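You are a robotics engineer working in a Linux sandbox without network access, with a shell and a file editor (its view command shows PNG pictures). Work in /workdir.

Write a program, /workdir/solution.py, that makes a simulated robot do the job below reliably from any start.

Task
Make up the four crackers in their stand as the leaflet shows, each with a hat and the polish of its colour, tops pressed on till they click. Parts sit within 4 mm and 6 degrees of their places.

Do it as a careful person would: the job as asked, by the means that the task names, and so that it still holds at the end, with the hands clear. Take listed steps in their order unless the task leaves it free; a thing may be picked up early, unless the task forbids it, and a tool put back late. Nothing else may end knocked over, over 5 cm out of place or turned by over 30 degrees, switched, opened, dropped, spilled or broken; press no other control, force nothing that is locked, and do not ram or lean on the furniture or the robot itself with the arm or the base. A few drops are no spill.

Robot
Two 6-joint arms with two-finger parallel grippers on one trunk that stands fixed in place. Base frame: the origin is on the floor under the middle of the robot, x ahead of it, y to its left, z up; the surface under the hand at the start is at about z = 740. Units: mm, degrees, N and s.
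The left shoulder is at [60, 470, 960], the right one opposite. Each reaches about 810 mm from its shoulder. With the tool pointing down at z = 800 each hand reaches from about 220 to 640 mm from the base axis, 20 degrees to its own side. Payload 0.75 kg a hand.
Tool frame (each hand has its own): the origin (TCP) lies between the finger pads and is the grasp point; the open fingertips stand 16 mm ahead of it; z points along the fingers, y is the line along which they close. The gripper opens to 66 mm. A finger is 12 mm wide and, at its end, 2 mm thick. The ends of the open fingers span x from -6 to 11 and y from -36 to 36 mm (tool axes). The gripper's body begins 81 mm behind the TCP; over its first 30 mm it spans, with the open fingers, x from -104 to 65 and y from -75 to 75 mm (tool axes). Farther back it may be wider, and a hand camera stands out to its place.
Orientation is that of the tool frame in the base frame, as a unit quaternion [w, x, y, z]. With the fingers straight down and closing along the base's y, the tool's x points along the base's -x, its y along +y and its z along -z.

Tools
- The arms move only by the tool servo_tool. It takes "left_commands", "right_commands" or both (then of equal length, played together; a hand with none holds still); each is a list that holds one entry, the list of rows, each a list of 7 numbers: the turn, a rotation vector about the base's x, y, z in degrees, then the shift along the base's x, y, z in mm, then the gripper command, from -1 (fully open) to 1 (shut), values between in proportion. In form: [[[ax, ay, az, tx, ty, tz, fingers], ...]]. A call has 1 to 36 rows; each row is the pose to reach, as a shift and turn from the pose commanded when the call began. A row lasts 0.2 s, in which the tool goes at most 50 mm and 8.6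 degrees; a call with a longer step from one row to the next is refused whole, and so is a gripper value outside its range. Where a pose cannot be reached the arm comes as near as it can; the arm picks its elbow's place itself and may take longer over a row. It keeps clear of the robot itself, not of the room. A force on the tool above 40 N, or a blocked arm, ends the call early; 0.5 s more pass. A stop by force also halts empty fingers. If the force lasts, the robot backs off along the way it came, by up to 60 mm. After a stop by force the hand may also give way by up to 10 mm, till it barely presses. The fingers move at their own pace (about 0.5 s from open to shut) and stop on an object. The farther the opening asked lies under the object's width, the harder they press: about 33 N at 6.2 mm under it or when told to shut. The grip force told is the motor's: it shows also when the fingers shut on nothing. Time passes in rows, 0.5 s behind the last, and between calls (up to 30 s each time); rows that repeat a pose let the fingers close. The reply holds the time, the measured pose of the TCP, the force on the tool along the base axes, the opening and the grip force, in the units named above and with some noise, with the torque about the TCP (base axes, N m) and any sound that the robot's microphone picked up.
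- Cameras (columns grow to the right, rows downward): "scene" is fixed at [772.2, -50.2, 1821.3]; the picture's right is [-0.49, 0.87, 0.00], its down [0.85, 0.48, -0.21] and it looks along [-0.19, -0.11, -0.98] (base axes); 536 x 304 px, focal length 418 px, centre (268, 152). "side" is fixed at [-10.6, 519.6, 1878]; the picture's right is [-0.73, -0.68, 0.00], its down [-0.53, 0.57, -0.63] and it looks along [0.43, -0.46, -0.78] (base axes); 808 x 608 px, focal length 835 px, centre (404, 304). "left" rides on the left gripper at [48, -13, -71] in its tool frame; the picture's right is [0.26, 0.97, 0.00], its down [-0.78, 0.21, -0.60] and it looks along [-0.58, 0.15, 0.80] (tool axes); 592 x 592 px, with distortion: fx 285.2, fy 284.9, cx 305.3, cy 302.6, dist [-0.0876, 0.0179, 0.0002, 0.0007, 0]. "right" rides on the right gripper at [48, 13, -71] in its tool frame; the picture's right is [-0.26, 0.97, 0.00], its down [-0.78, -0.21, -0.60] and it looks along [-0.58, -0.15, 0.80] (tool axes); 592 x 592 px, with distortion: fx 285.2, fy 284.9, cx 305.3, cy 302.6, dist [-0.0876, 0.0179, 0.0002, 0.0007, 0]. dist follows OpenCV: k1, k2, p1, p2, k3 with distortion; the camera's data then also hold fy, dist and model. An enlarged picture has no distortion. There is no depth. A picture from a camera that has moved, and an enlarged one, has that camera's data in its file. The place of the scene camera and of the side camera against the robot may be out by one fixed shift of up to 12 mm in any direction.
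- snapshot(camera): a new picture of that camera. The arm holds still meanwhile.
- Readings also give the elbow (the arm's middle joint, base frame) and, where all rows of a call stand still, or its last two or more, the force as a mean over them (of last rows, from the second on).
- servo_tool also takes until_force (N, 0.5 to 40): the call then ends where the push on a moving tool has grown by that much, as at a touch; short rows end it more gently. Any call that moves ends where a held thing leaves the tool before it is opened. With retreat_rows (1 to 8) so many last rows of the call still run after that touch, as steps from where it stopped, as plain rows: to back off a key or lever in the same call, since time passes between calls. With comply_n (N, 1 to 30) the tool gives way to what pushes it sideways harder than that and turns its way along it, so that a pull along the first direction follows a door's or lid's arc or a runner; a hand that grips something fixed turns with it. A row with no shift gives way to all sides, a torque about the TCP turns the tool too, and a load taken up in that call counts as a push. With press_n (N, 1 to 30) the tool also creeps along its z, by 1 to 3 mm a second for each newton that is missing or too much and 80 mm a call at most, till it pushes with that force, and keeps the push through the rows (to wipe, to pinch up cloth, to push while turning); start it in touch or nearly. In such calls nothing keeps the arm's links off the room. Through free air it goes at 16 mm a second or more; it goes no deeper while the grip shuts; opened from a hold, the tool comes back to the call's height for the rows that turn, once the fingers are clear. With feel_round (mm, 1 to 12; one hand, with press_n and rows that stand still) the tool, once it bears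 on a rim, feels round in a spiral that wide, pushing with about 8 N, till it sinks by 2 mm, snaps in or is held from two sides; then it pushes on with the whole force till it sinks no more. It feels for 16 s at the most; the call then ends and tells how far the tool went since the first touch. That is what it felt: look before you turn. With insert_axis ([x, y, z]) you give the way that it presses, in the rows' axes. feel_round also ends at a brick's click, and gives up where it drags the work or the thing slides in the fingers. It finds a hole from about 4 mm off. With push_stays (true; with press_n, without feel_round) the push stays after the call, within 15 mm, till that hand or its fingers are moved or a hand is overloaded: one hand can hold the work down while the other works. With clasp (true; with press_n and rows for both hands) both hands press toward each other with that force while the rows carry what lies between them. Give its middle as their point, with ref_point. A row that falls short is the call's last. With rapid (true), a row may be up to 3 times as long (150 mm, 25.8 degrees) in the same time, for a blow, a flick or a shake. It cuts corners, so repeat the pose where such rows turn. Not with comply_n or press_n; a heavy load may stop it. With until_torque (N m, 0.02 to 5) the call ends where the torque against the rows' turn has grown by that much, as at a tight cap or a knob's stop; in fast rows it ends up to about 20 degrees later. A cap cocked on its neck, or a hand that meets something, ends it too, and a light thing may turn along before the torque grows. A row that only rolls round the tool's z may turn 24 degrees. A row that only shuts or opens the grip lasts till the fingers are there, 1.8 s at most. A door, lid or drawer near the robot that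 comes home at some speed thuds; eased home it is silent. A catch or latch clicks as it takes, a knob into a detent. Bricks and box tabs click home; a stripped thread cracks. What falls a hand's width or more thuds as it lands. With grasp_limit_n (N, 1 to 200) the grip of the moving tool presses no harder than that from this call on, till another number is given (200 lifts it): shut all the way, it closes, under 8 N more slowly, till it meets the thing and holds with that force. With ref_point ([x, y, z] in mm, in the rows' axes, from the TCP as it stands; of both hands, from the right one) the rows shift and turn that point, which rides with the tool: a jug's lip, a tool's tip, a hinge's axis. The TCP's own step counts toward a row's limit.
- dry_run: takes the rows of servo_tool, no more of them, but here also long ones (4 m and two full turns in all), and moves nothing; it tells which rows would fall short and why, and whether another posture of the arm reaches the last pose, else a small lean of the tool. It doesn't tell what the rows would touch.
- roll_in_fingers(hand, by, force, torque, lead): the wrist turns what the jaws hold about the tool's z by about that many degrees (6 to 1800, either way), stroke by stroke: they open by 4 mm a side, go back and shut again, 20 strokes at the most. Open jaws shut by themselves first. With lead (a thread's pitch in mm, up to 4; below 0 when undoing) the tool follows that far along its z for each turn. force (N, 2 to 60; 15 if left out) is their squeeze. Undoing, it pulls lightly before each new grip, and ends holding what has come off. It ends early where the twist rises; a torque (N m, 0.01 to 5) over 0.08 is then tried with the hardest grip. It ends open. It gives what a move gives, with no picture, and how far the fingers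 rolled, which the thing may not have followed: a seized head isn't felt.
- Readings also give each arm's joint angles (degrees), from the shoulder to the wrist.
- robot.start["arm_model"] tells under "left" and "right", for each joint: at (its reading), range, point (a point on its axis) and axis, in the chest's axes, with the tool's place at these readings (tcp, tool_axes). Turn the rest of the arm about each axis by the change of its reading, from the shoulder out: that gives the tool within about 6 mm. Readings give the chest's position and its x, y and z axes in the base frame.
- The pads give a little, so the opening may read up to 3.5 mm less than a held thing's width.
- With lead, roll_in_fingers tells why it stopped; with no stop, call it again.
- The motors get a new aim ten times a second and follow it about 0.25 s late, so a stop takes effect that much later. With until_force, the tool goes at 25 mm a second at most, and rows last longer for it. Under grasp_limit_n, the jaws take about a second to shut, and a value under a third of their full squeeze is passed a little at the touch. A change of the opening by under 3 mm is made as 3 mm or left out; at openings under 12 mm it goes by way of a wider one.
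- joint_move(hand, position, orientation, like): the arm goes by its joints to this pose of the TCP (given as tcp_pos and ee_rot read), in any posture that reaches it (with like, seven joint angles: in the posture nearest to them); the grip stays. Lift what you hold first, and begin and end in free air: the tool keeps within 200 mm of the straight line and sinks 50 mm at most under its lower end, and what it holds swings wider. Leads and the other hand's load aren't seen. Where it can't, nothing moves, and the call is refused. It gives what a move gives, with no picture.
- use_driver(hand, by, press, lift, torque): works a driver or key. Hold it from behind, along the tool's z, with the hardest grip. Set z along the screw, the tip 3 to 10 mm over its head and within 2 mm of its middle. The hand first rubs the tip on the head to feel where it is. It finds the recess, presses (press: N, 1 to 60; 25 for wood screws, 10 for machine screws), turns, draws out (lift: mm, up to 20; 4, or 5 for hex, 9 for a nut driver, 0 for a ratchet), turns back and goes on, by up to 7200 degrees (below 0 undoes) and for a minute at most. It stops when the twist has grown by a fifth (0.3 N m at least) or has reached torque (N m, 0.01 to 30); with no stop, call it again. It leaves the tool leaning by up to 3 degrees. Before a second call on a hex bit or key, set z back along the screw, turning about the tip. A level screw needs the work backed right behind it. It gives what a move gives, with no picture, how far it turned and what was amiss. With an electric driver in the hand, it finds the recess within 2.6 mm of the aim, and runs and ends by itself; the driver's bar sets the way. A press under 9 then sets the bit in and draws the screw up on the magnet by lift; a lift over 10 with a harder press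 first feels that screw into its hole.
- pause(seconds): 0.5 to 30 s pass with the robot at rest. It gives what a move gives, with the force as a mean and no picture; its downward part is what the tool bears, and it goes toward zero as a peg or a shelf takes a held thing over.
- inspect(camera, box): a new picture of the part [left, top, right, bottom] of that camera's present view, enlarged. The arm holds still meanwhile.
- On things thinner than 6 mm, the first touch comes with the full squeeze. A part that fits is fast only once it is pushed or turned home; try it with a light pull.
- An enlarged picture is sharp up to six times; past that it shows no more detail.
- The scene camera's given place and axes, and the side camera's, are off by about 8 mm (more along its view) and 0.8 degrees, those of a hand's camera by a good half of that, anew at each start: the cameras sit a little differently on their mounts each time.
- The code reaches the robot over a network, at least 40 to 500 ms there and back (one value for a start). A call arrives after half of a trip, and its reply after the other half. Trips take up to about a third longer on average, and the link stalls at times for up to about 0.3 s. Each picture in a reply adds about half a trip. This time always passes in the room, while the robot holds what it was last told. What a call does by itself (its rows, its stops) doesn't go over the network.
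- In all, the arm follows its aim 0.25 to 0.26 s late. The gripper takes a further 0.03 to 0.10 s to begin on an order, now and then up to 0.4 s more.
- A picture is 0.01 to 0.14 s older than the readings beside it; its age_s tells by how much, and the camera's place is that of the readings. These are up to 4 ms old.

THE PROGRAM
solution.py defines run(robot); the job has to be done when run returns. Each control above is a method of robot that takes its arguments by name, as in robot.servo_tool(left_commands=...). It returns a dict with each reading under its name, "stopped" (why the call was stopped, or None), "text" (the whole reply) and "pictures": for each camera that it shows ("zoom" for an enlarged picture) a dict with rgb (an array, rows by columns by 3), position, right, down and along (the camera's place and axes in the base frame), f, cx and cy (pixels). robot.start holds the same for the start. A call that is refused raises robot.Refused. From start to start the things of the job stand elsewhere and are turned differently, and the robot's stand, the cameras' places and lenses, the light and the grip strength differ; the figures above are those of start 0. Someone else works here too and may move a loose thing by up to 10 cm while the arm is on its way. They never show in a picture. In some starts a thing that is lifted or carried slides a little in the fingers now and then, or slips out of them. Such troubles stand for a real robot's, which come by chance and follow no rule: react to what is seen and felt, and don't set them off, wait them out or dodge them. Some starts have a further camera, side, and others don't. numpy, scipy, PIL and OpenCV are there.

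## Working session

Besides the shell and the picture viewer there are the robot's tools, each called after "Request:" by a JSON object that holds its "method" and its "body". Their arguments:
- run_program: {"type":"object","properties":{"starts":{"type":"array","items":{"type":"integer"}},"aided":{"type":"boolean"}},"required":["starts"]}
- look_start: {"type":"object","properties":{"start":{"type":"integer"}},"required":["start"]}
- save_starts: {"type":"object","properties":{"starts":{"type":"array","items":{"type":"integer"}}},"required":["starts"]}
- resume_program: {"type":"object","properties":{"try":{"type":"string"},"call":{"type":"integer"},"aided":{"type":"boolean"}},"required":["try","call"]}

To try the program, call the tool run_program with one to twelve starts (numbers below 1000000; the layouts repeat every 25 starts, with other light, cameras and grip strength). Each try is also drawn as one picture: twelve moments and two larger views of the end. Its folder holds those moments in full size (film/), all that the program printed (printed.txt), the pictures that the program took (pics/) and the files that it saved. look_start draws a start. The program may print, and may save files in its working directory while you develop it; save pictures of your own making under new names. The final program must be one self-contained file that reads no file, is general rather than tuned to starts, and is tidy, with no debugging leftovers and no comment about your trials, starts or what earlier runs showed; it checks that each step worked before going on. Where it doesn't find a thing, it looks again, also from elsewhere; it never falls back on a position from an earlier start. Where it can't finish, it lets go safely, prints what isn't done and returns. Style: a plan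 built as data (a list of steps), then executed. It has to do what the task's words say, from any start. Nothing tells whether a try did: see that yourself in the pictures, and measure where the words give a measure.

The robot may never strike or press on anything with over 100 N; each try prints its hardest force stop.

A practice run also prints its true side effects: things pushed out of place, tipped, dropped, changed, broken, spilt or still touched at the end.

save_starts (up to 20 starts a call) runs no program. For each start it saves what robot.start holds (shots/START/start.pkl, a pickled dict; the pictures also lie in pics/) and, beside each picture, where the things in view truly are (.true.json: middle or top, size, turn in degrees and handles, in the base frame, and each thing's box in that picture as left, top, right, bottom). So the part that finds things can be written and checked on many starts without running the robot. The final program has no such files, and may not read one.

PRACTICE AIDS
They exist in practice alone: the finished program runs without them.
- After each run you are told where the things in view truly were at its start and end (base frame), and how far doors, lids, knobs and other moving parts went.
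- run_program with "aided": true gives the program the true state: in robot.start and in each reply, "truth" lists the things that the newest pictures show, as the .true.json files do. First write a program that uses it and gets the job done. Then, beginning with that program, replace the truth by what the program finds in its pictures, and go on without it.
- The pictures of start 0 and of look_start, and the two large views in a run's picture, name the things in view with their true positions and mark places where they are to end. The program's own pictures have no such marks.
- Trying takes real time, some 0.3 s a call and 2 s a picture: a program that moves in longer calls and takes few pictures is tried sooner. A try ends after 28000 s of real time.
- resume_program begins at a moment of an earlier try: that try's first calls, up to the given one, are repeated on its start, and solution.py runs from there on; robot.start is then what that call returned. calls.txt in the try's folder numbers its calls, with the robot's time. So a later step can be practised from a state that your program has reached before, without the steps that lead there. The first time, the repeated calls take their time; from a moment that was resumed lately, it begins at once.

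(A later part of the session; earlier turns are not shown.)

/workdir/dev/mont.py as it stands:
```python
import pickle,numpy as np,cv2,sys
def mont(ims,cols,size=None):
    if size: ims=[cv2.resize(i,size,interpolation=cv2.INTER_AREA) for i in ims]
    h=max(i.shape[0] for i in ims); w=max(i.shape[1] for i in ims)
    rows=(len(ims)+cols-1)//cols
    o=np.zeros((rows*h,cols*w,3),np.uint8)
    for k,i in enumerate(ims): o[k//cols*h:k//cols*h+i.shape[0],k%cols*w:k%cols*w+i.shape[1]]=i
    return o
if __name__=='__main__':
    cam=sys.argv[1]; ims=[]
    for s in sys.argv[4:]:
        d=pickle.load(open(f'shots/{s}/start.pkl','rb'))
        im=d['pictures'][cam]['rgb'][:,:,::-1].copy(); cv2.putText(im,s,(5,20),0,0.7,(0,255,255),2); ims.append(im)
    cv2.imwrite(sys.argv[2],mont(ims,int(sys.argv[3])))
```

```bash
cd /workdir && cat src/e_world.py src/f_plan.py
```

```text
# ---------------------------------------------------------------------------- what is believed

MISSING = 0.3  # a thing with a smaller share of its edges in the picture is not where it was believed


class SceneCamera:
    """The fixed camera over the table, used through enlarged pictures joined into one top view."""

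    SPREAD, GRAIN = np.array([7, 7, 9, 0.7, 0.7, 0.5]), 1.3

    def __init__(self, robot):
        self.robot, self.whole = robot, View.of(robot.start["pictures"]["scene"])
        self.errors, self.told = np.zeros(6), None

    def camera(self, errors=None):
        return self.told.nudged(self.errors if errors is None else errors)

    def nudge(self, change):
        self.errors = self.errors + change

    def top_view(self):
        whole = self.whole
        zoom = np.clip((whole.pose.p[2] - TABLE) / whole.focal[0] / self.GRAIN, 1.5, 6)
        size = (whole.size / zoom).astype(int)
        starts = [np.linspace(0, full - part, int(np.ceil(full / (part - 3)))) for full, part in zip(whole.size, size)]
        table = np.stack(np.meshgrid(*np.linspace(NEAR_CORNER + 70, FAR_CORNER - 170, 40).T, [TABLE]), -1)
        pixels = whole.project(whole.pose, table.reshape(-1, 3))
        tiles = [View.of(self.robot.inspect(camera="scene", box=[*map(int, (*corner, *(corner + size)))])["pictures"]["zoom"])
                 for corner in np.array(list(itertools.product(*starts)), int)
                 if ((pixels > corner + 2) & (pixels < corner + size - 2)).all(1).any()]
        view = stitched(tiles, NEAR_CORNER, FAR_CORNER, self.GRAIN)
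        self.told = view.pose
        return view


class World:
    """The things on the table and the errors of the arms and the camera, as one Kalman filter."""

    def __init__(self, robot):
        self.robot, self.scene = robot, SceneCamera(robot)
        self.arms = [Arm(robot, "left", 1), Arm(robot, "right", -1)]
        self.stand = Thing("stand", WOOD, Pose())
        self.things = [Thing("leaflet", CREAM, Pose()), self.stand]
        self.things += [Thing(kind, PINK if kind == "hat" else colour, Pose()) for kind in PARTS for colour in COLOURS]
        self.known, self.rows, spreads = [], {}, []
        for item in (*self.arms, self.scene, *self.things):
            spread = getattr(item, "SPREAD", np.ones(6))
            self.rows[item] = np.arange(len(spread)) + len(spreads)
            spreads.extend(spread)
        self.covariance = np.diag(np.square(spreads))

    @property
    def lost(self):
        return [thing for thing in self.things if thing not in self.known and all(thing is not arm.held for arm in self.arms)]

    def loosen(self, item, spread):
        self.covariance[self.rows[item], self.rows[item]] += np.square(spread)

    def put(self, thing, pose, spread):
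        """Believes the thing to be at this pose, whatever was believed of it before."""
        thing.pose, self.known = pose, [other for other in self.known if other is not thing] + [thing]
        self.covariance[self.rows[thing]] = self.covariance[:, self.rows[thing]] = 0
        self.loosen(thing, spread)

    def forget(self, *things):
        self.known = [thing for thing in self.known if thing not in things]

    def absorb(self, source, view, things, riders=()):
        """Corrects the beliefs by a picture. Gives how well it shows each thing that is in full view."""
        camera, count = source.camera(), len(source.errors)
        reads = np.zeros((6 + 6 * len(things), len(self.covariance)))
        reads[:6, self.rows[source]] = np.transpose([camera.twist_to(source.camera(source.errors + 0.01 * e)) / 0.01
                                                     for e in np.eye(count)])
        reads[6:, np.concatenate([self.rows[thing] for thing in things])] = np.eye(6 * len(things))
        prior = reads @ self.covariance @ reads.T
        others, spread = [thing for thing in self.known if thing not in things], np.sqrt(np.diag(prior))
        doubt = length(spread[:3]) + np.radians(length(spread[3:6])) * length(things[0].middle - camera.p)
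        start = camera
        if doubt > 5 and source is not self.scene:
            sight, _ = search(view, camera, things, [*others, *riders], min(2.5 * doubt, 70), 3)
            start = Fit(view, camera, things, prior, others, 5, Pose(sight.T @ camera.R, camera.p), riders).camera
        fit = Fit(view, camera, things, prior, others, 2, start, riders)
        verdict = {thing: quality for thing, quality, seen in zip(things, fit.quality, fit.seen) if seen >= 30}
        agreeing = [thing for thing in things if verdict.get(thing, 1) > MISSING]
        if not any(thing in verdict for thing in agreeing):
            return verdict
        if len(agreeing) < len(things):
            return verdict | self.absorb(source, view, agreeing, riders)
        gain = self.covariance @ reads.T @ np.linalg.inv(prior)
        self.covariance -= gain @ (prior - fit.covariance) @ gain.T
        self.covariance = (self.covariance + self.covariance.T) / 2
        for item, rows in self.rows.items():
            item.nudge(gain[rows] @ fit.twists)
        return verdict

    def seek(self, view, camera, riders=()):
        """Looks for the lost things in a top view. Gives those that it finds."""
        found = find(view, camera, self.lost, [*self.known, *riders])
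        for thing, pose in found.items():
            self.put(thing, pose, resting_spread(thing.at(pose), 5 if riders else 30))
        return list(found)

    def survey(self):
        """With the scene camera: forgets what has left its place, and looks for all that is lost."""
        view = self.scene.top_view()
        for thing in self.known:
            fit = fit_alone(view, self.scene.camera(), thing, resting_spread(thing, 3), [t for t in self.known if t is not thing])
            if fit.seen[0] >= 30 and fit.overall < 0.2:
                self.forget(thing)
        if self.seek(view, self.scene.camera()):
            self.absorb(self.scene, view, self.known)

    def look(self, arm, focus=(), seeking=False):
        """Takes a picture with the hand's camera and corrects the beliefs. Gives how well it shows each thing."""
        view = View.of(self.robot.snapshot(camera=arm.name)["pictures"][arm.name])
        arm.note(view.pose @ arm.told_mount.inv)
        self.loosen(arm, Arm.WOBBLE * min(1, 0.3 + np.abs(arm.angles - arm.looked_from).max() / 20))
        arm.looked_from = arm.angles
        verdict = {arm.held: self.refit_held(arm, view)} if arm.held else {}
        verdict |= self.absorb_nearest(arm, view, focus)
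        if seeking and self.lost:
            level = stitched([View(view.image, arm.camera(), view.focal, view.centre, view.distortion)],
                             NEAR_CORNER, FAR_CORNER, SceneCamera.GRAIN)
            found = [thing for thing in self.seek(level, level.pose, arm.riders()) if thing.kind != "leaflet"]
            verdict |= self.absorb_nearest(arm, view, found) if found else {}
        return verdict

    def absorb_nearest(self, arm, view, focus):
        camera = arm.camera()
        shown = [thing for thing in self.known if thing.kind != "leaflet" and thing not in focus
                 and camera.inv(thing.middle)[2] > 20 and length(thing.middle - camera.p) < 600
                 and view.holds(view.project(camera, thing.middle), -60 if thing is self.stand else 0)]
        things = [*focus, *sorted(shown, key=lambda thing: length(thing.middle - camera.p) - thing.shape.reach)][:9]
        for thing in things:
            self.loosen(thing, resting_spread(thing, 0.2) * [1, 1, 0.1, 0.1, 0.1, 1])
        return self.absorb(arm, view, things, arm.riders()) if things else {}

    def refit_held(self, arm, view):
        """Finds how the held part lies in the fingers. Gives how well the picture shows it there."""
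        around = [fingers(Pose(), arm.opening), *[thing.at(arm.pose.inv @ thing.pose) for thing in self.known]]
        bite = Pose(p=[3, 0, 8])
        best = None
        for slide, pivot in [(0, 0), *itertools.product((0, -8, 8), (0, -12, 12, -25, 25))]:
            guess = bite @ Pose(about(Y, pivot)) @ bite.inv @ arm.grasp @ Pose(p=slide * Z)
            fit = fit_alone(view, arm.mount, arm.held.at(guess), [4, 2, 4, 3, 6, 3], around)
            best = max(fit, best or fit, key=lambda fit: fit.overall)
            if best.overall > 0.6:
                break
        if best.overall > MISSING:
            arm.grasp = best.things[0].pose
        return best.overall


# ------------------------------------------------------------------------------------ planning


@dataclass(frozen=True)
class Handling:
    """How a kind of part is held, and how it goes into its host. Heights in the host count from its origin."""

    bites: tuple  # heights on the part at which it may be gripped
    width: float  # its width there
    squeeze: float
    host: str
    seat: float  # where its lower end comes to rest in the host
    mouth: float  # where it enters the host
    clear: float  # what it has to pass over on its way there
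    drop: float  # how far over its seat it is let go, so that the fingers stay off the host


HANDLING = {"base": Handling((77,), 48, 12, "stand", 0, 26, 26, 0),
            "hat": Handling((41,), 32, 8, "base", 66, 102, 102, 9),
            "polish": Handling((58,), 14, 12, "hat", 0, 48, 48, 4),
            "top": Handling((36, 102), 48, 14, "base", 88.7, 102, 132, 0)}
BITE = np.array([3.0, 0, 8])  # the point between the pads that goes on a part's axis
BACK_OFF, LIFT, HOVER = 55.0, 35.0, 20.0
CRUISE = TABLE + 110  # long ways keep over anything loose, wherever it may have got to


def packed(low, high, radius=11.0):
    """Spheres that cover the faces of a box."""
    axes = [np.linspace(a + 0.7 * radius, b - 0.7 * radius, int((b - a) / (1.9 * radius)) + 1) for a, b in zip(low, high)]
    return [(*point, radius) for point in itertools.product(*axes) if any(v in (a[0], a[-1]) for v, a in zip(point, axes))]


HAND_BODY = np.array(packed((-20, -76, -104), (20, 76, -75)) + packed((-115, -27, -142), (-58, 27, -92))
                     + packed((-42, -26, -140), (22, 26, -100)) + [(0, 0, z, 34) for z in (-150, -175, -200)])
CAMERA_BODY = np.array([(52, -13, -82, 17), (38, -10, -92, 13), (24, -6, -100, 13)])
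FINGER_SKIN = np.vstack([np.linspace(FINGER[i], FINGER[j], 6) for i, j in ((0, 3), (2, 4), (1, 6), (2, 8))]
                        + [FINGER[5:], FINGER[[5, 6, 7]] / 2 + FINGER[[8, 7, 8]] / 2])


def part_spheres(thing):
    """Small spheres on a part's skin, in its own frame."""
    heights = np.linspace(4, thing.height - 4, int(thing.height / 16) + 2)
    return np.array([(*(heading(a) * (thing.radius - 4) + h * Z), 4.5) for a in range(0, 360, 30) for h in heights])


def gaps(centres, radii, things, floor):
    """For each row of spheres, how near it comes to the floor and the things (40 at the most)."""
    gap = np.minimum((centres[..., 2] - radii).min(1) - floor, 40)
    for thing in things:
        near = np.nonzero(((centres - thing.middle) ** 2).sum(-1) < (thing.shape.reach + 25 + radii) ** 2)
        np.minimum.at(gap, near[0], distance(thing, centres[near]) - radii[near[1]])
    return gap


def clearance(arm, angles, opening, things, touchable=(), load=None, floor=TABLE):
    """How near the arm comes to anything at each set of angles.

    The fingers and the load, a part given in the tool's frame, may touch the touchable things.
    """
    tool, (elbow, wrist, _, _) = arm.pose_at(angles), links(angles + arm.errors[:6])
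    body = np.vstack([HAND_BODY, CAMERA_BODY * [1, arm.side, 1, 1]])
    forearm = arm.shoulder + wrist[:, None] + (elbow - wrist)[:, None] * np.linspace(0.1, 0.8, 6)[:, None]
    gap = gaps(np.hstack([tool(body[:, :3]), forearm]), np.r_[body[:, 3], np.full(6, 42)], things, floor)
    skin = np.vstack([(FINGER_SKIN + opening / 2 * Y) * [1, side, 1] for side in (1, -1)])
    others = [thing for thing in things if thing not in touchable]
    gap = np.minimum(gap, gaps(tool(skin), np.zeros(len(skin)), others, floor))
    if load:
        spheres = part_spheres(load)
        gap = np.minimum(gap, gaps(tool(load.pose(spheres[:, :3])), spheres[:, 3], others, floor))
    return gap


def route(arm, goal, things):
    """A path of joint angles to the goal that keeps clear of the things, going up and in where it has to."""
    load = arm.held and arm.held.at(arm.grasp)
    if not np.isfinite(goal).all():
        raise Trouble(f"the {arm.name} arm does not reach there")

    def room(a, b, floor=TABLE):
        return clearance(arm, np.array([a, *between(a, b, 14)]), max(arm.grip, arm.opening), things, (), load, floor)

    def detours(end):
        need = min(room(end, end).min() - 2, 16)
        vias = [np.clip(end + [0, -lift - 0.9 * fold, fold, 0, 0, 0], LOWEST - 10, HIGHEST + 5)
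                for lift in (0, 5, 12, 22, 35) for fold in (0, 10, 25)]
        return [via for via in vias if room(via, via, CRUISE).min() >= 22 and room(end, via).min() >= need]

    def effort(path):
        return sum(np.abs((b - a) * [1, 1.5, 1, 0.3, 0.3, 0.2]).max() for a, b in zip([arm.angles, *path], path))

    for path in sorted(([a, b, goal] for a, b in itertools.product(detours(arm.angles), detours(goal))), key=effort):
        if room(*path[:2], CRUISE).min() >= 22:
            return [b for a, b in zip([arm.angles, *path], path) if np.abs(b - a).max() > 0.01]
    raise Trouble(f"the {arm.name} arm has no free way")


def grasps(kind):
    """The ways to hold a part, as its pose in the tool's frame, and what speaks against each."""
    ways = list(itertools.product(HANDLING[kind].bites, (0, 15, 30, 40, 48, 55, 62, 69, 76, 90, 105, 120, 135, 150), (0, 180)))
    ways = [way for way in ways if kind != "top" or way[0] > 60 or way[1] >= 40]
    bite, tilt, flip = np.array(ways, float).T
    poses = (hand_pose(np.outer(bite, Z), 0, tilt) @ Pose(about(Z, flip)) @ Pose(p=-BITE)).inv
    return poses, 0.8 * (flip > 0) + 0.6 * (bite > 100) + (tilt / 90) ** 2


def wide_enough(kind):
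    return min(HANDLING[kind].width + 18, WIDE_OPEN)


@dataclass
class Station:
    """A pose at which a part is taken up or put down, with what is around it there."""

    pose: Pose
    around: list
    hosts: tuple = ()
    rise: float = LIFT  # how far straight up it has to go from there

    def rate(self, arm, thing, grasp):
        """For each grasp: what speaks against using it here, and the tool's pose at the best spin about the part."""
        spins = Pose(about(Z, np.arange(0, 360, 7.5)))
        tools = self.pose @ spins[None] @ grasp.inv[:, None]
        stops = np.stack([arm.angles_for(tools.shifted(shift)) for shift in (0, -BACK_OFF * tools.axis, self.rise * Z)], 2)
        able = within_limits(stops).all(2) & (np.ptp(stops, axis=2).max(2) < 50) & (tools.axis[..., 2] < -0.1)
        strain = np.maximum((LOWEST + [0, 0, 20, 60, 18, 20] - stops) / [9, 9, 20, 60, 14, 20], 0) ** 2
        strain += np.maximum((stops - HIGHEST + [0, 0, 25, 60, 15, 20]) / [9, 9, 20, 60, 15, 20], 0) ** 2
        cost, here = np.full(able.shape, np.inf), thing.at(self.pose)
        if able.any():
            gap = clearance(arm, stops[able].reshape(-1, 6), wide_enough(thing.kind), [*self.around, here], [here, *self.hosts])
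            gap = gap.reshape(-1, 3).min(1)
            cost[able] = np.where(gap > 2, strain[able].sum(2).max(1) + (np.maximum(16 - gap, 0) / 7) ** 2, np.inf)
        best = cost.argmin(1)
        return cost.min(1), tools[np.arange(len(best)), best]


@dataclass
class Carry:
    """One arm takes a part from one station to another; pick and place are the tool's poses."""

    arm: Arm
    grasp: Pose
    pick: Pose
    place: Pose
    goal: Station
    cost: float


class Planner:
    """Finds the carries that take one part to its goal, by way of free places on the table if need be."""

    RELAY = 4.0

    def __init__(self, arms, thing, around):
        self.arms, self.thing, self.around = arms, thing, around
        self.grasps, self.costs = grasps(thing.kind)
        self.ratings = {}

    def rated(self, station):
        if id(station) not in self.ratings:
            self.ratings[id(station)] = station, [station.rate(arm, self.thing, self.grasps) for arm in self.arms]
        return self.ratings[id(station)][1]

    def carry(self, source, goal):
        options = []
        for arm, (at_source, picks), (at_goal, places) in zip(self.arms, self.rated(source), self.rated(goal)):
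            costs = at_source + at_goal + self.costs
            k = costs.argmin()
            options.append(Carry(arm, self.grasps[k], picks[k], places[k], goal, costs[k]))
        return min(options, key=lambda carry: carry.cost)

    def free_places(self, count, lying=False):
        """Stations on the table, the roomy ones and those within easy reach first."""
        grid = np.stack(np.meshgrid(np.arange(290.0, 620, 15), np.arange(-600.0, 400, 15), [TABLE + 20]), -1).reshape(-1, 3)
        room = np.min([distance(thing, grid) for thing in self.around], 0) - (self.thing.height / 2 if lying else self.thing.radius)
        far = np.array([length(grid - arm.shoulder) for arm in self.arms])
        merit = np.minimum(room, 70) - np.maximum(far.max(0) - 650, 0) / 8 - np.maximum(far.min(0) - 600, 0) / 3
        points = []
        for k in np.argsort(-merit):
            if room[k] > 18 and len(points) < count and all(length(grid[k] - point) > 70 for point in points):
                points.append(grid[k])
        ways = resting_ways(self.thing)
        return [Station(way.shifted(point * [1, 1, 0]), self.around) for point in points for way in (ways[1::4] if lying else ways[:1])]

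    def plan(self, goal):
        """The cheapest chain of carries, as (cost, carries)."""
        source, relays = Station(self.thing.pose, self.around), []

        def chain(*stations):
            carries = [self.carry(a, b) for a, b in zip(stations, stations[1:])]
            return sum(carry.cost + self.RELAY for carry in carries) - self.RELAY, carries

        best = chain(source, goal)
        if not all(np.isfinite([cost.min() for cost, _ in self.rated(end)]).any() for end in (source, goal)):
            return best
        for lying, bearable in ((False, 6), (True, 14))[:1 + self.thing.lying]:
            for relay in self.free_places(3 if lying else 10, lying):
                if best[0] > bearable + 0.3 * len(relays):
                    relays.append(relay)
                    best = min(best, chain(source, relay, goal), key=lambda option: option[0])
        if best[0] > 20:
            best = min(best, *[chain(source, a, b, goal) for a, b in itertools.permutations(relays, 2)], key=lambda option: option[0])
        return best
```

```bash
cd /workdir && cat src/g_job.py dev/x_dbg.py dev/x_t1.py dev/lib.py dev/m.py dev/plan1.py
```

```text
# ------------------------------------------------------------------------------------- the job

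# Where the hands go to look the table over: bearing from the shoulder (inward), reach, height, roll and lean.
LOOKOUTS = ((40, 330, 1040, 0, 0), (70, 380, 1020, -35, 12), (40, 500, 1020, 30, -12), (5, 400, 1030, -20, 10))


@dataclass
class Step:
    action: str
    kind: str
    colour: int

    def __str__(self):
        return f"{self.action} the {self.kind} of the {COLOURS[self.colour]} cracker"


def backed(tool, by):
    return tool.shifted(-by * tool.axis)


class Job:
    """Carries out the steps, and keeps track of which parts are in their places."""

    def __init__(self, robot):
        self.world = World(robot)
        self.fitted = {}

    def park(self, arm):
        if np.abs(arm.angles - arm.parked).max() > 8:
            arm.follow(route(arm, arm.parked, self.world.known))

    def travel(self, arm, pose):
        for other in self.world.arms:
            if other is not arm:
                self.park(other)
        arm.follow(route(arm, arm.angles_for(pose), self.world.known))

    def survey(self):
        for arm in self.world.arms:
            self.park(arm)
        self.world.survey()

    def look_around(self):
        for arm in self.world.arms:
            for inward, reach, height, roll, lean in LOOKOUTS:
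                azimuth = -arm.side * inward
                pose = hand_pose((arm.shoulder + reach * heading(azimuth)) * [1, 1, 0] + height * Z, azimuth, 0)
                self.travel(arm, pose @ Pose(about(X, lean) @ about(Z, roll)))
                self.world.look(arm, seeking=True)

    def watch(self, arm, *things):
        """Looks at the things and at what the hand holds; all have to be about where they are believed."""
        for thing, quality in self.world.look(arm, things).items():
            if quality < MISSING and (thing in things or thing is arm.held):
                raise Trouble(f"{thing} is not where it was")

    def take(self, thing, carry):
        arm, how = carry.arm, HANDLING[thing.kind]
        hold = thing.pose.inv @ carry.pick
        arm.grip = wide_enough(thing.kind)
        self.travel(arm, backed(carry.pick, BACK_OFF))
        self.watch(arm, thing)
        for _ in range(4):
            arm.move(backed(thing.pose @ hold, 28))
            self.watch(arm, thing)
            arm.move(thing.pose @ hold)
            self.watch(arm, thing)
            if length(arm.pose(BITE) - (thing.pose @ hold)(BITE)) < 3.2:
                break
        arm.set_grip(0, how.squeeze)
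        if abs(arm.opening - how.width + 1.5) > 5:
            raise Trouble(f"the fingers closed to {arm.opening:.0f} mm on {thing}")
        arm.held, arm.grasp = thing, arm.pose.inv @ thing.pose
        self.world.forget(thing)
        arm.move(arm.pose.shifted(LIFT * Z))
        self.watch(arm)

    def let_go(self, arm, pose, spread):
        thing, arm.held = arm.held, None
        arm.set_grip(wide_enough(thing.kind))
        self.world.put(thing, pose, spread)
        arm.move(backed(arm.pose, BACK_OFF))
        self.watch(arm, thing)

    def placing(self, arm, station):
        """The pose, spin included, at which the arm can best put what it holds at the station."""
        costs, tools = station.rate(arm, arm.held, arm.grasp[None])
        if not np.isfinite(costs[0]):
            raise Trouble(f"{arm.held} lies so in the fingers that it cannot be put there")
        return tools[0] @ arm.grasp

    def set_down(self, arm, station):
        place = self.placing(arm, station)
        self.travel(arm, place.shifted(LIFT * Z) @ arm.grasp.inv)
        self.watch(arm)
        arm.move(place.shifted(-1 * Z) @ arm.grasp.inv, 8)
        self.let_go(arm, place, resting_spread(arm.held.at(place), 3))

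    def host(self, kind, colour):
        return self.world.stand if kind == "base" else self.fitted[HANDLING[kind].host, colour]

    def seat(self, kind, colour):
        return self.host(kind, colour).pose @ Pose(p=SOCKETS[colour] if kind == "base" else HANDLING[kind].seat * Z)

    def goal(self, thing, colour):
        how = HANDLING[thing.kind]
        hosts = [self.world.stand] + [part for (_, its), part in self.fitted.items() if its == colour]
        return Station(self.seat(thing.kind, colour).shifted(how.drop * Z), self.around(thing), hosts,
                       how.clear - how.seat - how.drop + HOVER)

    def around(self, thing):
        return [other for other in self.world.known if other is not thing]

    def enter(self, arm, mouth):
        """Steers the held part's end over a mouth by the light joints, then lowers it in by the shoulder alone."""
        end = arm.grasp.p
        for tolerance in (0.5, 0.6, 0.7, 0.8, 1.0, 1.3, np.inf):
            slopes, way = levers(arm.angles + arm.errors[:6], end), mouth - arm.pose(end)
            aside = (way - slopes[1] * min(way[2], 0) / slopes[1, 2])[:2]
            if length(aside) < tolerance:
                break
            ease = np.array([0.1, 0, 0, 1, 1, 0])
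            change = ease * np.linalg.lstsq((slopes[:, :2] * ease[:, None]).T, aside, rcond=None)[0]
            arm.step(change * (length(slopes * change[:, None]) > 0.25))
        arm.step(np.eye(6)[1] * (way[2] - 7) / slopes[1, 2])

    def insert(self, arm, colour):
        thing = arm.held
        how, host, planned = HANDLING[thing.kind], self.host(thing.kind, colour), self.placing(arm, self.goal(thing, colour))
        depth = how.mouth - how.seat

        def over_seat(height):
            seat = self.seat(thing.kind, colour)
            return Pose(swing(planned.axis, seat.axis) @ planned.R, seat(height * Z)) @ arm.grasp.inv

        def height():
            return self.seat(thing.kind, colour).inv(arm.pose(arm.grasp.p))[2]

        self.travel(arm, over_seat(how.clear - how.seat + HOVER))
        self.watch(arm, host)
        for _ in range(5):
            arm.move(over_seat(depth + 7), 8)
            self.watch(arm, host)
            if height() > depth + 2:
                self.enter(arm, self.seat(thing.kind, colour)(depth * Z))
                self.watch(arm, host)
                if height() < depth - 3.5:
                    break
            arm.move(over_seat(depth + HOVER + 4))
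            self.watch(arm, host)
        else:
            raise Trouble(f"{thing} does not go into its place")
        arm.move(over_seat(how.drop), 8)
        self.watch(arm, host)
        if thing.kind == "top":
            for force in range(4, 35, 3):
                if "click" in arm.bear(over_seat(height()), -force * Z)["text"]:
                    break
            arm.bear(arm.pose, 0 * Z)
            self.watch(arm, host)
        self.let_go(arm, over_seat(0) @ arm.grasp, [1.5, 1.5, 3, 1.5, 1.5, 0.01])

    def fit(self, kind, colour):
        while (kind, colour) not in self.fitted:
            loose = [thing for thing in self.world.known if thing.kind == kind and thing.colour in (colour, PINK)
                     and thing not in self.fitted.values()]
            if not loose:
                raise Trouble(f"no {kind} is to be seen")
            thing = min(loose, key=lambda thing: length(thing.middle - self.seat(kind, colour).p))
            cost, carries = Planner(self.world.arms, thing, self.around(thing)).plan(self.goal(thing, colour))
            if not np.isfinite(cost):
                raise Trouble(f"{thing} is out of reach")
            self.take(thing, carries[0])
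            if len(carries) > 1:
                self.set_down(carries[0].arm, carries[0].goal)
            else:
                self.insert(carries[0].arm, colour)
                self.fitted[kind, colour] = thing


# ---- development layer (never part of the final program)
import pickle, time, traceback, os
np.set_printoptions(precision=1, suppress=True, linewidth=200)
T0 = time.time(); N = dict(call=0, look=0); LOG = open('log.txt', 'w')
def log(*a):
    print(f"[{N['call']}]", *a, file=LOG, flush=True)
def say(*a):
    log(*a); print(f"[{N['call']}]", *a, flush=True)
class Spy:
    def __init__(s, r): s.r = r; s.start = r.start; s.Refused = r.Refused; s.last = None
    def __getattr__(s, name):
        f = getattr(s.r, name)
        def g(**k):
            rep = f(**k); N['call'] += 1; s.last = rep
            odd = {x: rep[x] for x in rep if x not in s.start and 'mean' not in x and 'joints allow' not in x}
            if rep.get('stopped') or (odd and name == 'servo_tool'): log('   !!', name, rep.get('stopped'), odd, [l for l in rep['text'].split('\n') if not l.startswith(('clock','left','right','chest'))])
            if name in ('snapshot',): s.pic = rep['pictures']
            return rep
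        return g
def _overlay(view, cam, things, im, col, others=()):
    for t in things:
        o = Outline(view, cam, t, [x for x in list(things) + list(others) if x is not t], spacing=4)
        if len(o):
            for u in o.drawn(view, cam, t.pose)[0] + .5:
                if 0 <= u[0] < im.shape[1] and 0 <= u[1] < im.shape[0]: im[int(u[1]), int(u[0])] = col
    return im
def _short(t): return (COLOURS.get(t.colour, '')[:2] + t.kind[0]) if t.kind in PARTS else t.kind
_look = World.look
def look(self, arm, focus=(), seeking=False):
    before = arm.pose; rel = [arm.pose.inv(t.pose.p) for t in focus]; g0 = arm.grasp; t0 = time.process_time()
    state = pickle.dumps(dict(errors=[a.errors for a in self.arms], cov=self.covariance, things=[(t.kind, t.colour, t.pose.R, t.pose.p, t in self.known) for t in self.things],
                              arm=arm.name, mount=(arm.mount.R, arm.mount.p), told=(arm.told_mount.R, arm.told_mount.p), opening=arm.opening, focus=[self.things.index(t) for t in focus],
                              held=arm.held and (self.things.index(arm.held), arm.grasp.R, arm.grasp.p), looked=arm.looked_from))
    v = _look(self, arm, focus, seeking); t1 = time.process_time(); N['look'] += 1
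    view = View.of(self.robot.pic[arm.name]); im = view.image.astype(np.uint8)[:, :, ::-1].copy()
    pickle.dump((state, self.robot.pic[arm.name]), open(f"L{N['call']:04d}.pkl", 'wb'))
    r = arm.riders(); near = [t for t in self.known if arm.camera().inv(t.middle)[2] > 0]
    _overlay(view, arm.camera(), near, im, (0, 255, 255), r); _overlay(view, arm.camera(), r[1:], im, (255, 255, 0), near + r[:1])
    cv2.imwrite(f"L{N['call']:04d}.jpg", im, [1, 92])
    s = f"   look {arm.name[0]} {t1 - t0:.1f}s jump {before.twist_to(arm.pose)[:3]} " + ' '.join(f"{_short(t)}:{q*100:.0f}" for t, q in v.items() if t in focus or t is arm.held or q < .35)
    for t, a in zip(focus, rel): s += f" | {_short(t)} moved {arm.pose.inv(t.pose.p) - a} at {t.pose.p} ax {t.pose.axis[:2] * 57.3}"
    if arm.held: s += f" | grasp d {g0.twist_to(arm.grasp)} end {arm.pose(arm.grasp.p)}"
    log(s); return v
World.look = look
_move = Arm.move
def move(self, pose, pace=12.0):
    d = self.pose.twist_to(pose); _move(self, pose, pace); log(f"   move {self.name[0]} by {d[:3]} miss {pose.twist_to(self.pose)[:3]} F {self.force} op {self.opening}")
Arm.move = move
_step = Arm.step
def step(self, change):
    a, e = self.angles, self.pose(self.grasp.p); want = self.pose_at(a + change)(self.grasp.p); _step(self, change)
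    log(f"   step {np.array2string(change, precision=2)} by {want - e} miss {self.pose(self.grasp.p) - want} dq miss {np.array2string(self.angles - a - change, precision=2)} F {self.force}")
Arm.step = step
_grip = Arm.set_grip
def set_grip(self, opening, force=200):
    _grip(self, opening, force); log(f"   grip {opening} {force} -> {self.opening} ff {self.robot.last[self.name + '_finger_force']}")
Arm.set_grip = set_grip
_bear = Arm.bear
def bear(self, pose, force):
    r = _bear(self, pose, force); log(f"   bear {force} miss {pose.twist_to(self.pose)} end {self.pose(self.grasp.p)} F {self.force} open {self.opening} {'CLICK' if 'click' in r['text'] else ''}"); return r
Arm.bear = bear
_route = route
def route(arm, goal, things):
    t0 = time.process_time(); p = _route(arm, goal, things); log(f"   route {arm.name[0]} {time.process_time() - t0:.1f}s", *[q.round() for q in p]); return p
route = route
def _wrap(name, text):
    f = getattr(Job, name)
    def g(self, *a, **k):
        log(f"{name} {text(*a)} t={time.time() - T0:.0f}"); return f(self, *a, **k)
    setattr(Job, name, g)
_wrap('take', lambda t, c: f"{t} {t.middle} {c.arm.name} tilt {angle_between(c.grasp.axis, -Z):.0f} bite {c.grasp.inv(BITE)[2]:.0f} flip {c.grasp.axis[0] > 0.01} cost {c.cost:.1f}")
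_wrap('set_down', lambda a, st: f"{st.pose.p}")
_wrap('insert', lambda c, col: f"{COLOURS[col]}")
_survey = World.survey
def survey(self):
    t0 = time.process_time(); _survey(self); say(f"survey {time.process_time() - t0:.0f}s lost", [str(t) for t in self.lost])
World.survey = survey
def report(world):
    for t in world.known: log(f"   {t} {t.middle} ax {t.pose.axis * 57.3}")
    for a in world.arms: log('  ', a.name, 'errors', a.errors, 'mountq', a.mount_quality, 'more', a.more_sag * 10, a.more_play * 10)
def run(robot):
    job = Job(Spy(robot))
    try:
        job.survey(); job.look_around(); say('lost', [str(t) for t in job.world.lost])
        for kind in PARTS:
            for attempt in range(2):
                try:
                    job.fit(kind, BLUE); say('done', kind); break
                except Trouble as t:
                    say('trouble', t)
                    if any(a.held for a in job.world.arms): raise
                    for a in job.world.arms:
                        if a.pose.p[2] < 950: a.set_grip(66); a.move(backed(a.pose, 40))
                    job.survey()
    except Trouble:
        say(traceback.format_exc()[-200:])
    report(job.world)
import glob,json,pickle,sys,time,os
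for f in sorted(glob.glob('/workdir/src/*.py')): exec(compile(open(f).read(),f,'exec'))
sys.path.insert(0,'/workdir/dev'); from mont import mont
np.set_printoptions(precision=2,suppress=True,linewidth=200)
CN={v:k for k,v in COLOURS.items()}
def loadpng(png):
    p=json.load(open(png[:-4]+'.json')); p['rgb']=cv2.imread(png)[:,:,::-1].copy(); return View.of(p)
def start(s): return pickle.load(open(f'/workdir/shots/{s}/start.pkl','rb'))
def mk(t):
    w=t['name'].split(); kind=w[-1]; c=CN.get(w[0],PINK if kind=='hat' else WOOD); H=SHAPES[kind].high[2]
    R=swing(Z,heading(t['yaw'])) if t['tilt']>45 else turn([0,0,t['yaw']]) if kind=='stand' else np.eye(3)
    return Thing(kind,c,Pose(R,np.array(t['centre'])-R[:,2]*H/2))
def truth(s):
    th={}
    for f in glob.glob(f'/workdir/shots/{s%25}/pics/*.true.json'):
        for t in json.load(open(f))['things']: th[(t['name'],tuple(t['centre']))]=t
    return [mk(th[k]) for k in sorted(th)]
def overlay(view,cam,things,sc=1,im=None,col=(0,255,255),others=()):
    if im is None:
        im=view.image.astype(np.uint8)[:,:,::-1].copy()
        if sc!=1: im=cv2.resize(im,None,fx=sc,fy=sc,interpolation=cv2.INTER_CUBIC)
    for t in things:
        o=Outline(view,cam,t,[x for x in list(things)+list(others) if x is not t],spacing=2.5/sc)
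        if len(o):
            for u in (o.drawn(view,cam,t.pose)[0]+.5)*sc:
                if 0<=u[0]<im.shape[1] and 0<=u[1]<im.shape[0]: im[int(u[1]),int(u[0])]=col
    return im
def readpose(r,h): q=r[h+'_ee_rot']; return Pose(Rotation.from_quat([*q[1:],q[0]]).as_matrix(),r[h+'_tcp_pos'])
def allthings():
    return [Thing('leaflet',CREAM,Pose()),Thing('stand',WOOD,Pose())]+[Thing(k,PINK if k=='hat' else c,Pose()) for k in PARTS for c in COLOURS]
class FakeRobot:
    def __init__(s,n): s.start=start(n)
def layout(s):
    ex=pickle.load(open('/workdir/dev/extra0.pkl','rb'))|pickle.load(open('/workdir/dev/extra13.pkl','rb')); ex[17,'leaflet']=(np.eye(3),np.array([750,-60,740.]))
    return truth(s)+[Thing('top',BLUE,Pose(*ex[s%25,'top'])),Thing('leaflet',CREAM,Pose(*ex[s%25,'leaflet']))]
import sys,cv2
sys.path.insert(0,'/workdir/dev')
from mont import mont
out,cols=sys.argv[1],int(sys.argv[2]); fs=sys.argv[3:]
sc=1
if fs[0].startswith('x'): sc=float(fs[0][1:]); fs=fs[1:]
ims=[]
for f in fs:
    i=cv2.imread(f)
    if i is None: continue
    if sc!=1: i=cv2.resize(i,None,fx=sc,fy=sc,interpolation=cv2.INTER_AREA if sc<1 else cv2.INTER_CUBIC)
    cv2.putText(i,f.split('/')[-1][:-4],(3,14),0,0.5,(0,255,255),1); ims.append(i)
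cv2.imwrite(out,mont(ims,cols))
exec(open('/workdir/dev/lib.py').read())
r=FakeRobot(0); arms=[Arm(r,'left',1),Arm(r,'right',-1)]
def tiltof(c): return int(round(angle_between(c.grasp.axis,-Z)))
for s in map(int,sys.argv[1:]):
    T=layout(s); stand=[t for t in T if t.kind=='stand'][0]; t0=time.time(); out=[]
    order=sorted(COLOURS,key=lambda c:-min(length(stand.pose(SOCKETS[c])-a.shoulder) for a in arms)); done={}
    for kind in PARTS:
        H=HANDLING[kind]
        for c in order:
            host=stand.pose@Pose(p=SOCKETS[c]) if kind=='base' else done[H.host,c].pose
            seat=host@Pose(p=H.seat*Z)
            cand=[t for t in T if t.kind==kind and (t.colour==c or kind=='hat') and t not in done.values()]
            t=min(cand,key=lambda t:length(t.middle-seat.p)); around=[x for x in T if x is not t]
            hosts=[stand]+[v for (k,cc),v in done.items() if cc==c]
            cost,cs=Planner(arms,t,around).plan(Station(seat.shifted(H.drop*Z),around,hosts,H.clear-H.seat-H.drop+HOVER))
            out.append(f"{kind[0]}{COLOURS[c][:2]}:{cost:.0f}"+''.join(f"{x.arm.name[0].upper()}{tiltof(x)}{'f' if x.grasp.axis[0]>0.01 else ''}" for x in cs if np.isfinite(cost)))
            t.pose=seat; done[kind,c]=t
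    print(s,'%.0fs'%(time.time()-t0),' '.join(out),flush=True)
```

View /workdir/start0/pics/000_side.png

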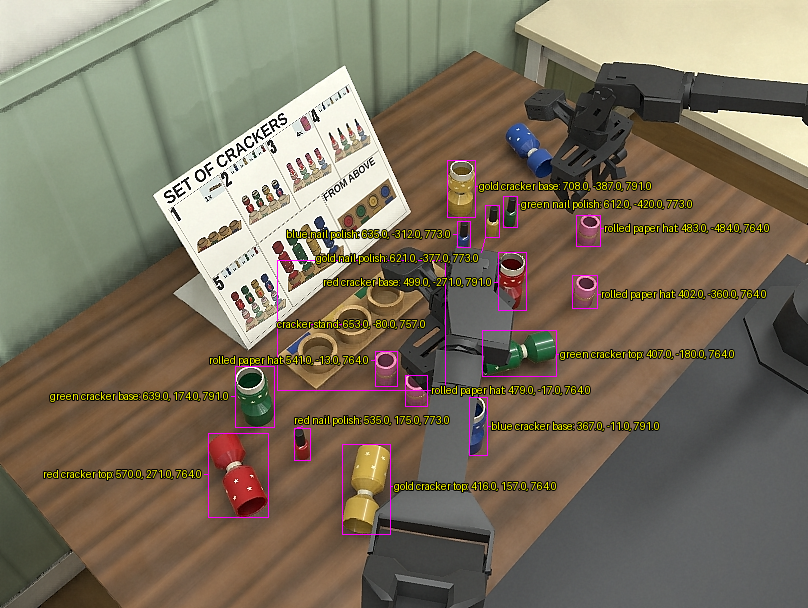

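```bash
cd /workdir && awk '/done base/{f=1} f' runs/019_start0/log.txt | cut -c1-230 | head -130
```

```text
[58] done base
[58] take the hat [543.3 -13.5 764.1] left tilt 55 bite 41 flip False cost 0.7 t=154
[58]    route l 0.2s [-39.  45.  61.  28.  29. -44.] [-29.  41.  69. -76.  45.  99.] [-29.  53.  69. -76.  45.  99.]
[60]    look l 0.3s jump [ 0.5  0.4 -1.9] h:48 | h moved [-1.5 -0.6 -1.2] at [543.1 -13.  740.1] ax [0. 0.]
[61]    move l by [  0.1 -19.9 -16.7] miss [-0.   1.1  1.3] F [-4.9  3.8  1.8] op 49.9
[62]    look l 0.3s jump [ 0.8 -0.2 -0.3] h:53 | h moved [-0.1 -1.  -0.4] at [543.1 -13.1 740.1] ax [-0.  0.]
[63]    move l by [  2.1 -23.7 -17.1] miss [ 0.8 -0.1  1.7] F [-5.1  3.3  2.4] op 49.9
[64]    look l 0.5s jump [ 0.4 -0.1 -0.2] h:37 h:26 | h moved [-0.2 -0.5 -0. ] at [543.  -13.3 740.1] ax [-0.  0.]
[65]    grip 0 8 -> 33.4 ff 4.3
[66]    move l by [ 0.  0. 35.] miss [-1.2  1.6 -2.6] F [ 6.3 -4.2 -2.3] op 33.4
[67]    look l 0.6s jump [-0.1 -0.3 -0.1] h:53 | grasp d [-1.   0.3 -0.   0.2 -1.2 -0.3] end [542.3 -12.3 773.3]
[67] insert blue t=173
[67]    route l 0.3s [-32.  46.  57. -70.  44.  89.] [-40.  52.  39.  31.  42. -48.] [-40.  57.  39.  31.  42. -48.]
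[69]    look l 0.5s jump [ 2.4 -1.2 -1.5] h:58 blb:61 | blb moved [ 0.5  0.5 -3.4] at [647.6  39.  747. ] ax [ 0.5 -0.4] | grasp d [ 0.   1.7 -0.2 -0.1 -0.   0.2] end [653.1  39.9 868.6]
[70]    move l by [ -4.5  -1.4 -12.6] miss [ 1.5 -0.1  6.8] F [ 6.1 -6.  -0.5] op 33.4
[71]    look l 0.5s jump [ 0.5 -0.6  0. ] h:44 blb:63 | blb moved [ 0.7  0.2 -0.9] at [647.5  39.  747. ] ax [ 0.6 -0.3] | grasp d [-0.1  0.1  0.2 -0.1 -0.2  0.1] end [651.2  37.6 862.8]
[72]    step [-0.02  0.    0.   -0.51  0.26  0.  ] by [-1.4 -0.3 -1.2] miss [-0.4  0.1  1. ] dq miss [-0.02 -0.3   0.45  0.17 -0.22 -0.09] F [-1.9  1.9 -1.1]
[73]    step [0.   1.63 0.   0.   0.   0.  ] by [ -2.3   2.1 -20.6] miss [ 0.1 -0.4  1.7] dq miss [-0.02 -0.1  -0.06  0.    0.04  0.01] F [-2.6  1.9  1. ]
[74]    look l 0.5s jump [ 0.9  0.2 -0.4] h:53 blb:71 | blb moved [ 0.1 -0.5 -0.9] at [647.7  38.9 747. ] ax [ 0.5 -0.3] | grasp d [-0.9  0.3  1.3  0.2  0.1 -0.4] end [649.8  39.2 843.2]
[75]    move l by [ -2.3  -0.5 -21.3] miss [1.  0.9 1.5] F [-0.3 -0.1  1.9] op 33.4
[76]    look l 0.2s jump [-0.2 -0.5 -1.1] h:74 blb:66 | blb moved [-0.7  0.3 -1. ] at [647.2  38.8 747.1] ax [ 0.4 -0.3] | grasp d [ 2.6 -1.5 -3.5 -0.1  0.2  0. ] end [644.5  38.7 822.4]
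[77]    grip 50 200 -> 50.5 ff 0.1
[78]    move l by [-42.8  10.6  32.9] miss [ 0.3  0.9 -2.2] F [ 5.4 -4.3 -2.1] op 50.5
[79]    look l 0.1s jump [ 0.2 -0.9 -0.1] h:68 | h moved [-0.4  1.  -0.9] at [647.7  39.  814. ] ax [-0.7 -0.6]
[79] done hat
[79] take blue polish [ 637.8 -313.3  773. ] right tilt 15 bite 58 flip False cost 0.0 t=204
[79]    route l 0.2s [ 50. -45. 120.   0.  65.   0.]
[80]    route r 0.2s [16. 35. 72. -3. 61. 19.] [16. 44. 62. -3. 61. 19.]
[82]    look r 0.1s jump [-0.   0.6  1.2] blp:72 | blp moved [0.5 0.  1.1] at [ 637.5 -312.8  740. ] ax [-0. -0.]
[83]    move r by [  3.7   0.3 -25.1] miss [-1.8 -1.6 -6.4] F [-2.8 -0.5  0.5] op 31.9
[84]    look r 0.1s jump [0.1 0.  0.6] blp:67 | blp moved [0.5 0.  0.5] at [ 637.4 -312.7  740. ] ax [-0. -0.]
[85]    move r by [  8.9   1.7 -21.3] miss [ 3.  -0.9 -0.8] F [-1.9 -0.4  0.1] op 31.9
[86]    look r 0.1s jump [0.2 0.1 0.1] blp:55 | blp moved [ 0.4 -0.1 -0. ] at [ 637.3 -312.6  740. ] ax [-0. -0.]
[87]    move r by [-10.5   0.9  27.8] miss [-2.   0.9 -2.4] F [ 5.6  1.8 -1.7] op 31.9
[88]    look r 0.1s jump [0.1 0.1 0.5] blp:60 | blp moved [0.3 0.  0.4] at [ 637.3 -312.5  740. ] ax [-0. -0.]
[89]    move r by [  9.1  -0.9 -25.1] miss [ 2.  -1.9 -0.6] F [-3.6 -0.8  1.3] op 31.9
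[90]    look r 0.1s jump [ 0.2  0.2 -0.2] blp:53 | blp moved [ 0.3 -0.2 -0.3] at [ 637.2 -312.5  740. ] ax [-0. -0.]
[91]    grip 0 12 -> 13.7 ff 9.9
[92]    move r by [ 0.  0. 35.] miss [ 1.1  0.8 -2.9] F [ 1.2 -0.1 -3. ] op 13.7
[93]    look r 0.1s jump [0.5 0.1 1.1] blp:67 | grasp d [-0.5 -1.5 -0.2 -1.1 -0.3  0.3] end [ 639.2 -313.4  773.5]
[93] set_down [335.  60. 740.] t=233
[93]    route r 0.3s [16. 37. 56. -3. 61. 19.] [ 65.  41.  48. -11.  72.  55.] [ 65.  53.  48. -11.  72.  55.]
[95]    look r 0.2s jump [ 0.3 -0.5 -1.5] blp:61 | grasp d [ 0.4 -0.1  0.7 -0.1  1.2  0. ] end [337.6  57.9 770.8]
[96]    move r by [ -4.3   1.5 -31.7] miss [1.  0.7 1.3] F [1.2 1.1 3.6] op 13.7
[97]    grip 32 200 -> 31.6 ff 0.1
[98]    move r by [-15.1  -2.6  52.8] miss [-1.3 -1.5 -4.8] F [ 1.9  4.2 -1.6] op 31.6
[99]    look r 0.2s jump [0.  0.1 0.3] blp:72 | blp moved [ 0.1 -0.6  0.3] at [335.5  59.7 740. ] ax [ 0. -0.]
[99] take blue polish [335.5  59.7 773. ] left tilt 55 bite 58 flip False cost 0.4 t=251
[99]    route r 0.2s [ 67.  45.  53. -13.  71.  57.] [-50. -45. 120.   0.  65.   0.]
[101]    route l 0.2s [ -79.   28.   91.   55.   73. -130.] [ -79.   40.   91.   55.   73. -130.]
[103]    look l 0.2s jump [ 0.2 -0.2 -2. ] blp:68 | blp moved [-1.7  0.3 -1. ] at [335.8  60.  739.9] ax [-0. -0.]
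[104]    move l by [ 16.5   8.2 -14.5] miss [3.9 1.5 1.2] F [-0.3 -1.5  0.9] op 32.5
[105]    look l 0.3s jump [ 0.9  0.  -0.6] blp:65 | blp moved [-0.1  0.3 -0.9] at [335.9  60.  739.9] ax [-0. -0.]
[106]    move l by [ 17.5   4.5 -16.7] miss [2.7 0.5 0.8] F [-1.5  3.5  1.7] op 32.5
[107]    look l 0.3s jump [ 1.1 -0.3 -0.8] blp:60 | blp moved [ 0.1  0.7 -1.7] at [335.7  60.  740. ] ax [-0. -0.]
[108]    move l by [-26.2  -6.2  16.2] miss [ 0.3  2.9 -3.2] F [ 1.4 -3.8 -2.4] op 32.5
[109]    look l 0.2s jump [ 0.7 -0.3 -0.2] blp:72 | blp moved [ 0.1  0.8 -0.6] at [335.8  60.1 740. ] ax [-0.1 -0. ]
[110]    move l by [ 21.2   3.5 -12.6] miss [ 2.  -0.5  1.6] F [-1.6  3.3  1.4] op 32.5
[111]    look l 0.3s jump [ 1.3 -0.1 -1. ] blp:60 | blp moved [-0.   0.5 -1.9] at [335.5  60.1 740.1] ax [-0.1 -0. ]
[112]    move l by [-25.8  -5.3  15.6] miss [ 0.3  3.7 -2.9] F [ 1.7 -2.7 -2.5] op 32.5
[113]    look l 0.2s jump [ 0.8 -0.2 -0.4] blp:71 | blp moved [ 0.   0.5 -0.7] at [335.6  60.2 740.1] ax [-0.1 -0. ]
[114]    move l by [ 21.2   2.5 -12.7] miss [0.6 0.5 1.5] F [-1.6  3.5  1. ] op 32.5
[115]    look l 0.3s jump [ 1.2 -0.2 -0.7] blp:62 | blp moved [ 0.1  0.7 -1.5] at [335.4  60.2 740.1] ax [-0.1 -0. ]
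[116]    grip 0 12 -> 13.5 ff 9.8
[117]    move l by [ 0.  0. 35.] miss [ 0.2  2.7 -4.1] F [ 0.4 -3.2 -3.6] op 13.5
[118]    look l 0.3s jump [ 1.1 -0.   0.4] blp:62 | grasp d [-0.3 -0.4 -1.6 -0.1 -1.7  0.1] end [335.9  63.1 772.6]
[118] insert blue t=287
[118]    route l 0.3s [ -73.   18.   92.   58.   70. -128.] [-30.  44.  51. -32.  38.  32.] [-30.  53.  41. -32.  38.  32.]
[120]    look l 0.2s jump [ 0.2 -0.8 -0.1] blp:71 h:61 | h moved [ 0.4  0.5 -0.8] at [648.6  38.9 813.9] ax [-1.  -0.6] | grasp d [ 0.1 -0.2  0.1  0.2  0.9 -0.2] end [646.   38.2 881. ]
[121]    move l by [  0.5   0.4 -12.1] miss [0.1 0.2 2.8] F [ 7.2 -3.5 -1.1] op 13.5
[122]    look l 0.2s jump [ 0.6 -0.9 -0.5] blp:65 h:62 | h moved [ 0.5  0.2 -1.8] at [648.5  39.6 814.1] ax [-1.4 -1.1] | grasp d [ 0.  -0.1 -0.1  0.  -0.2 -0.1] end [648.4  37.2 871.3]
[123]    step [0.   0.   0.   0.32 0.21 0.  ] by [-0.3  0.8 -0.8] miss [-0.   0.8  0.5] dq miss [-0.01 -0.18  0.22  0.25 -0.05  0.08] F [-0.1  0.6 -0.6]
[124]    step [-0.    0.    0.   -0.21 -0.12  0.  ] by [ 0.2 -0.5  0.5] miss [-0.3  0.5 -0.2] dq miss [ 0.04 -0.01 -0.04  0.08  0.22 -0.1 ] F [-0.2  1.1  0.3]
[125]    step [0.   1.27 0.   0.   0.   0.  ] by [ -1.8   1.2 -16.2] miss [ 0.8 -0.4  4. ] dq miss [ 0.05 -0.19 -0.22 -0.19  0.17  0.3 ] F [-0.5 -0.2  1.2]
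[126]    look l 0.3s jump [ 0.3 -0.1 -0.7] blp:62 h:25 | h moved [-0.4 -0.3 -0.7] at [648.5  39.7 814.1] ax [-1.4 -1.1] | grasp d [ 0.9 -0.2 -1.   0.1  2.  -0.2] end [646.3  40.5 858.3]
[126] trouble the hat is not where it was
[126]  insert
    self.watch(arm, host)
    ~~~~~~~~~~^^^^^^^^^^^
  File "solution.py", line 1246, in watch
    raise Trouble(f"{thing} is not where it was")
<run_path>.Trouble: the hat is not where it was

[126]    the leaflet [831.7 -99.8 868.2] ax [ 0.5 -0.  57.3]
[126]    gold top [417.9 156.4 764.2] ax [-31.6  47.8   0.1]
[126]    red top [572.6 270.3 763.8] ax [ 54.1 -18.8   0.1]
[126]    gold base [ 710.3 -388.9  791.1] ax [-0.1  0.  57.3]
[126]    blue top [ 697.6 -589.6  763.9] ax [-53.2  21.3  -0. ]
[126]    green top [ 409.8 -181.2  763.8] ax [-29.1 -49.4  -0. ]
[126]    red base [ 501.  -272.8  791.1] ax [-0.1  0.  57.3]
[126]    the hat [ 404.3 -360.5  764. ] ax [ 0.  -0.  57.3]
[126]    the hat [482.1 -18.1 764.1] ax [-0.   0.1 57.3]
[126]    the hat [ 484.6 -484.9  764. ] ax [-0.  -0.  57.3]
[126]    gold polish [ 622.9 -378.7  772.9] ax [-0.1  0.1 57.3]
[126]    red polish [537.5 174.5 773. ] ax [ 0.  -0.  57.3]
[126]    the stand [654.9 -81.7 756.7] ax [ 0.2 -0.1 57.3]
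[126]    green base [641.7 174.  790.9] ax [-0.   0.  57.3]
[126]    green polish [ 614.4 -421.5  772.8] ax [ 0.1  0.1 57.3]
[126]    blue base [647.4  38.5 798.3] ax [ 0.3 -0.3 57.3]
[126]    the hat [647.9  39.2 838.1] ax [-1.4 -1.1 57.3]
[126]    left errors [-1.6 -0.3 -0.3  4.6 -1.7  1.9 -3.6 -5.1  1.6  0.7  0.5 -0.   0.5  0.9 -1.2 -0.  -0.1  0.1] mountq 0.9375 more [-1.7  0.2  1.6  0.9 -0.9 -1.2] [ 1.  -1.3  0.  -0.3 -0.1  0.7]
[126]    right errors [ 0.6  0.1 -0.4 -2.1 -1.4  0.1 -4.9  0.  -0.5 -0.   0.2  0.  -0.3  0.6 -1.4  0.1  0.2 -0. ] mountq 0.9444444444444444 more [ 0.4  0.6  0.6 -0.1 -0.3  0.8] [ 0.6 -1.9 -0.8 -0.8 -0.3  1. ]
```

```bash
cd /workdir && python dev/m.py /tmp/a.png 2 runs/019_start0/L0122.jpg runs/019_start0/L0126.jpg runs/019_start3/L0082.jpg runs/019_start3/L0056.jpg
```

```text
(no output)
```

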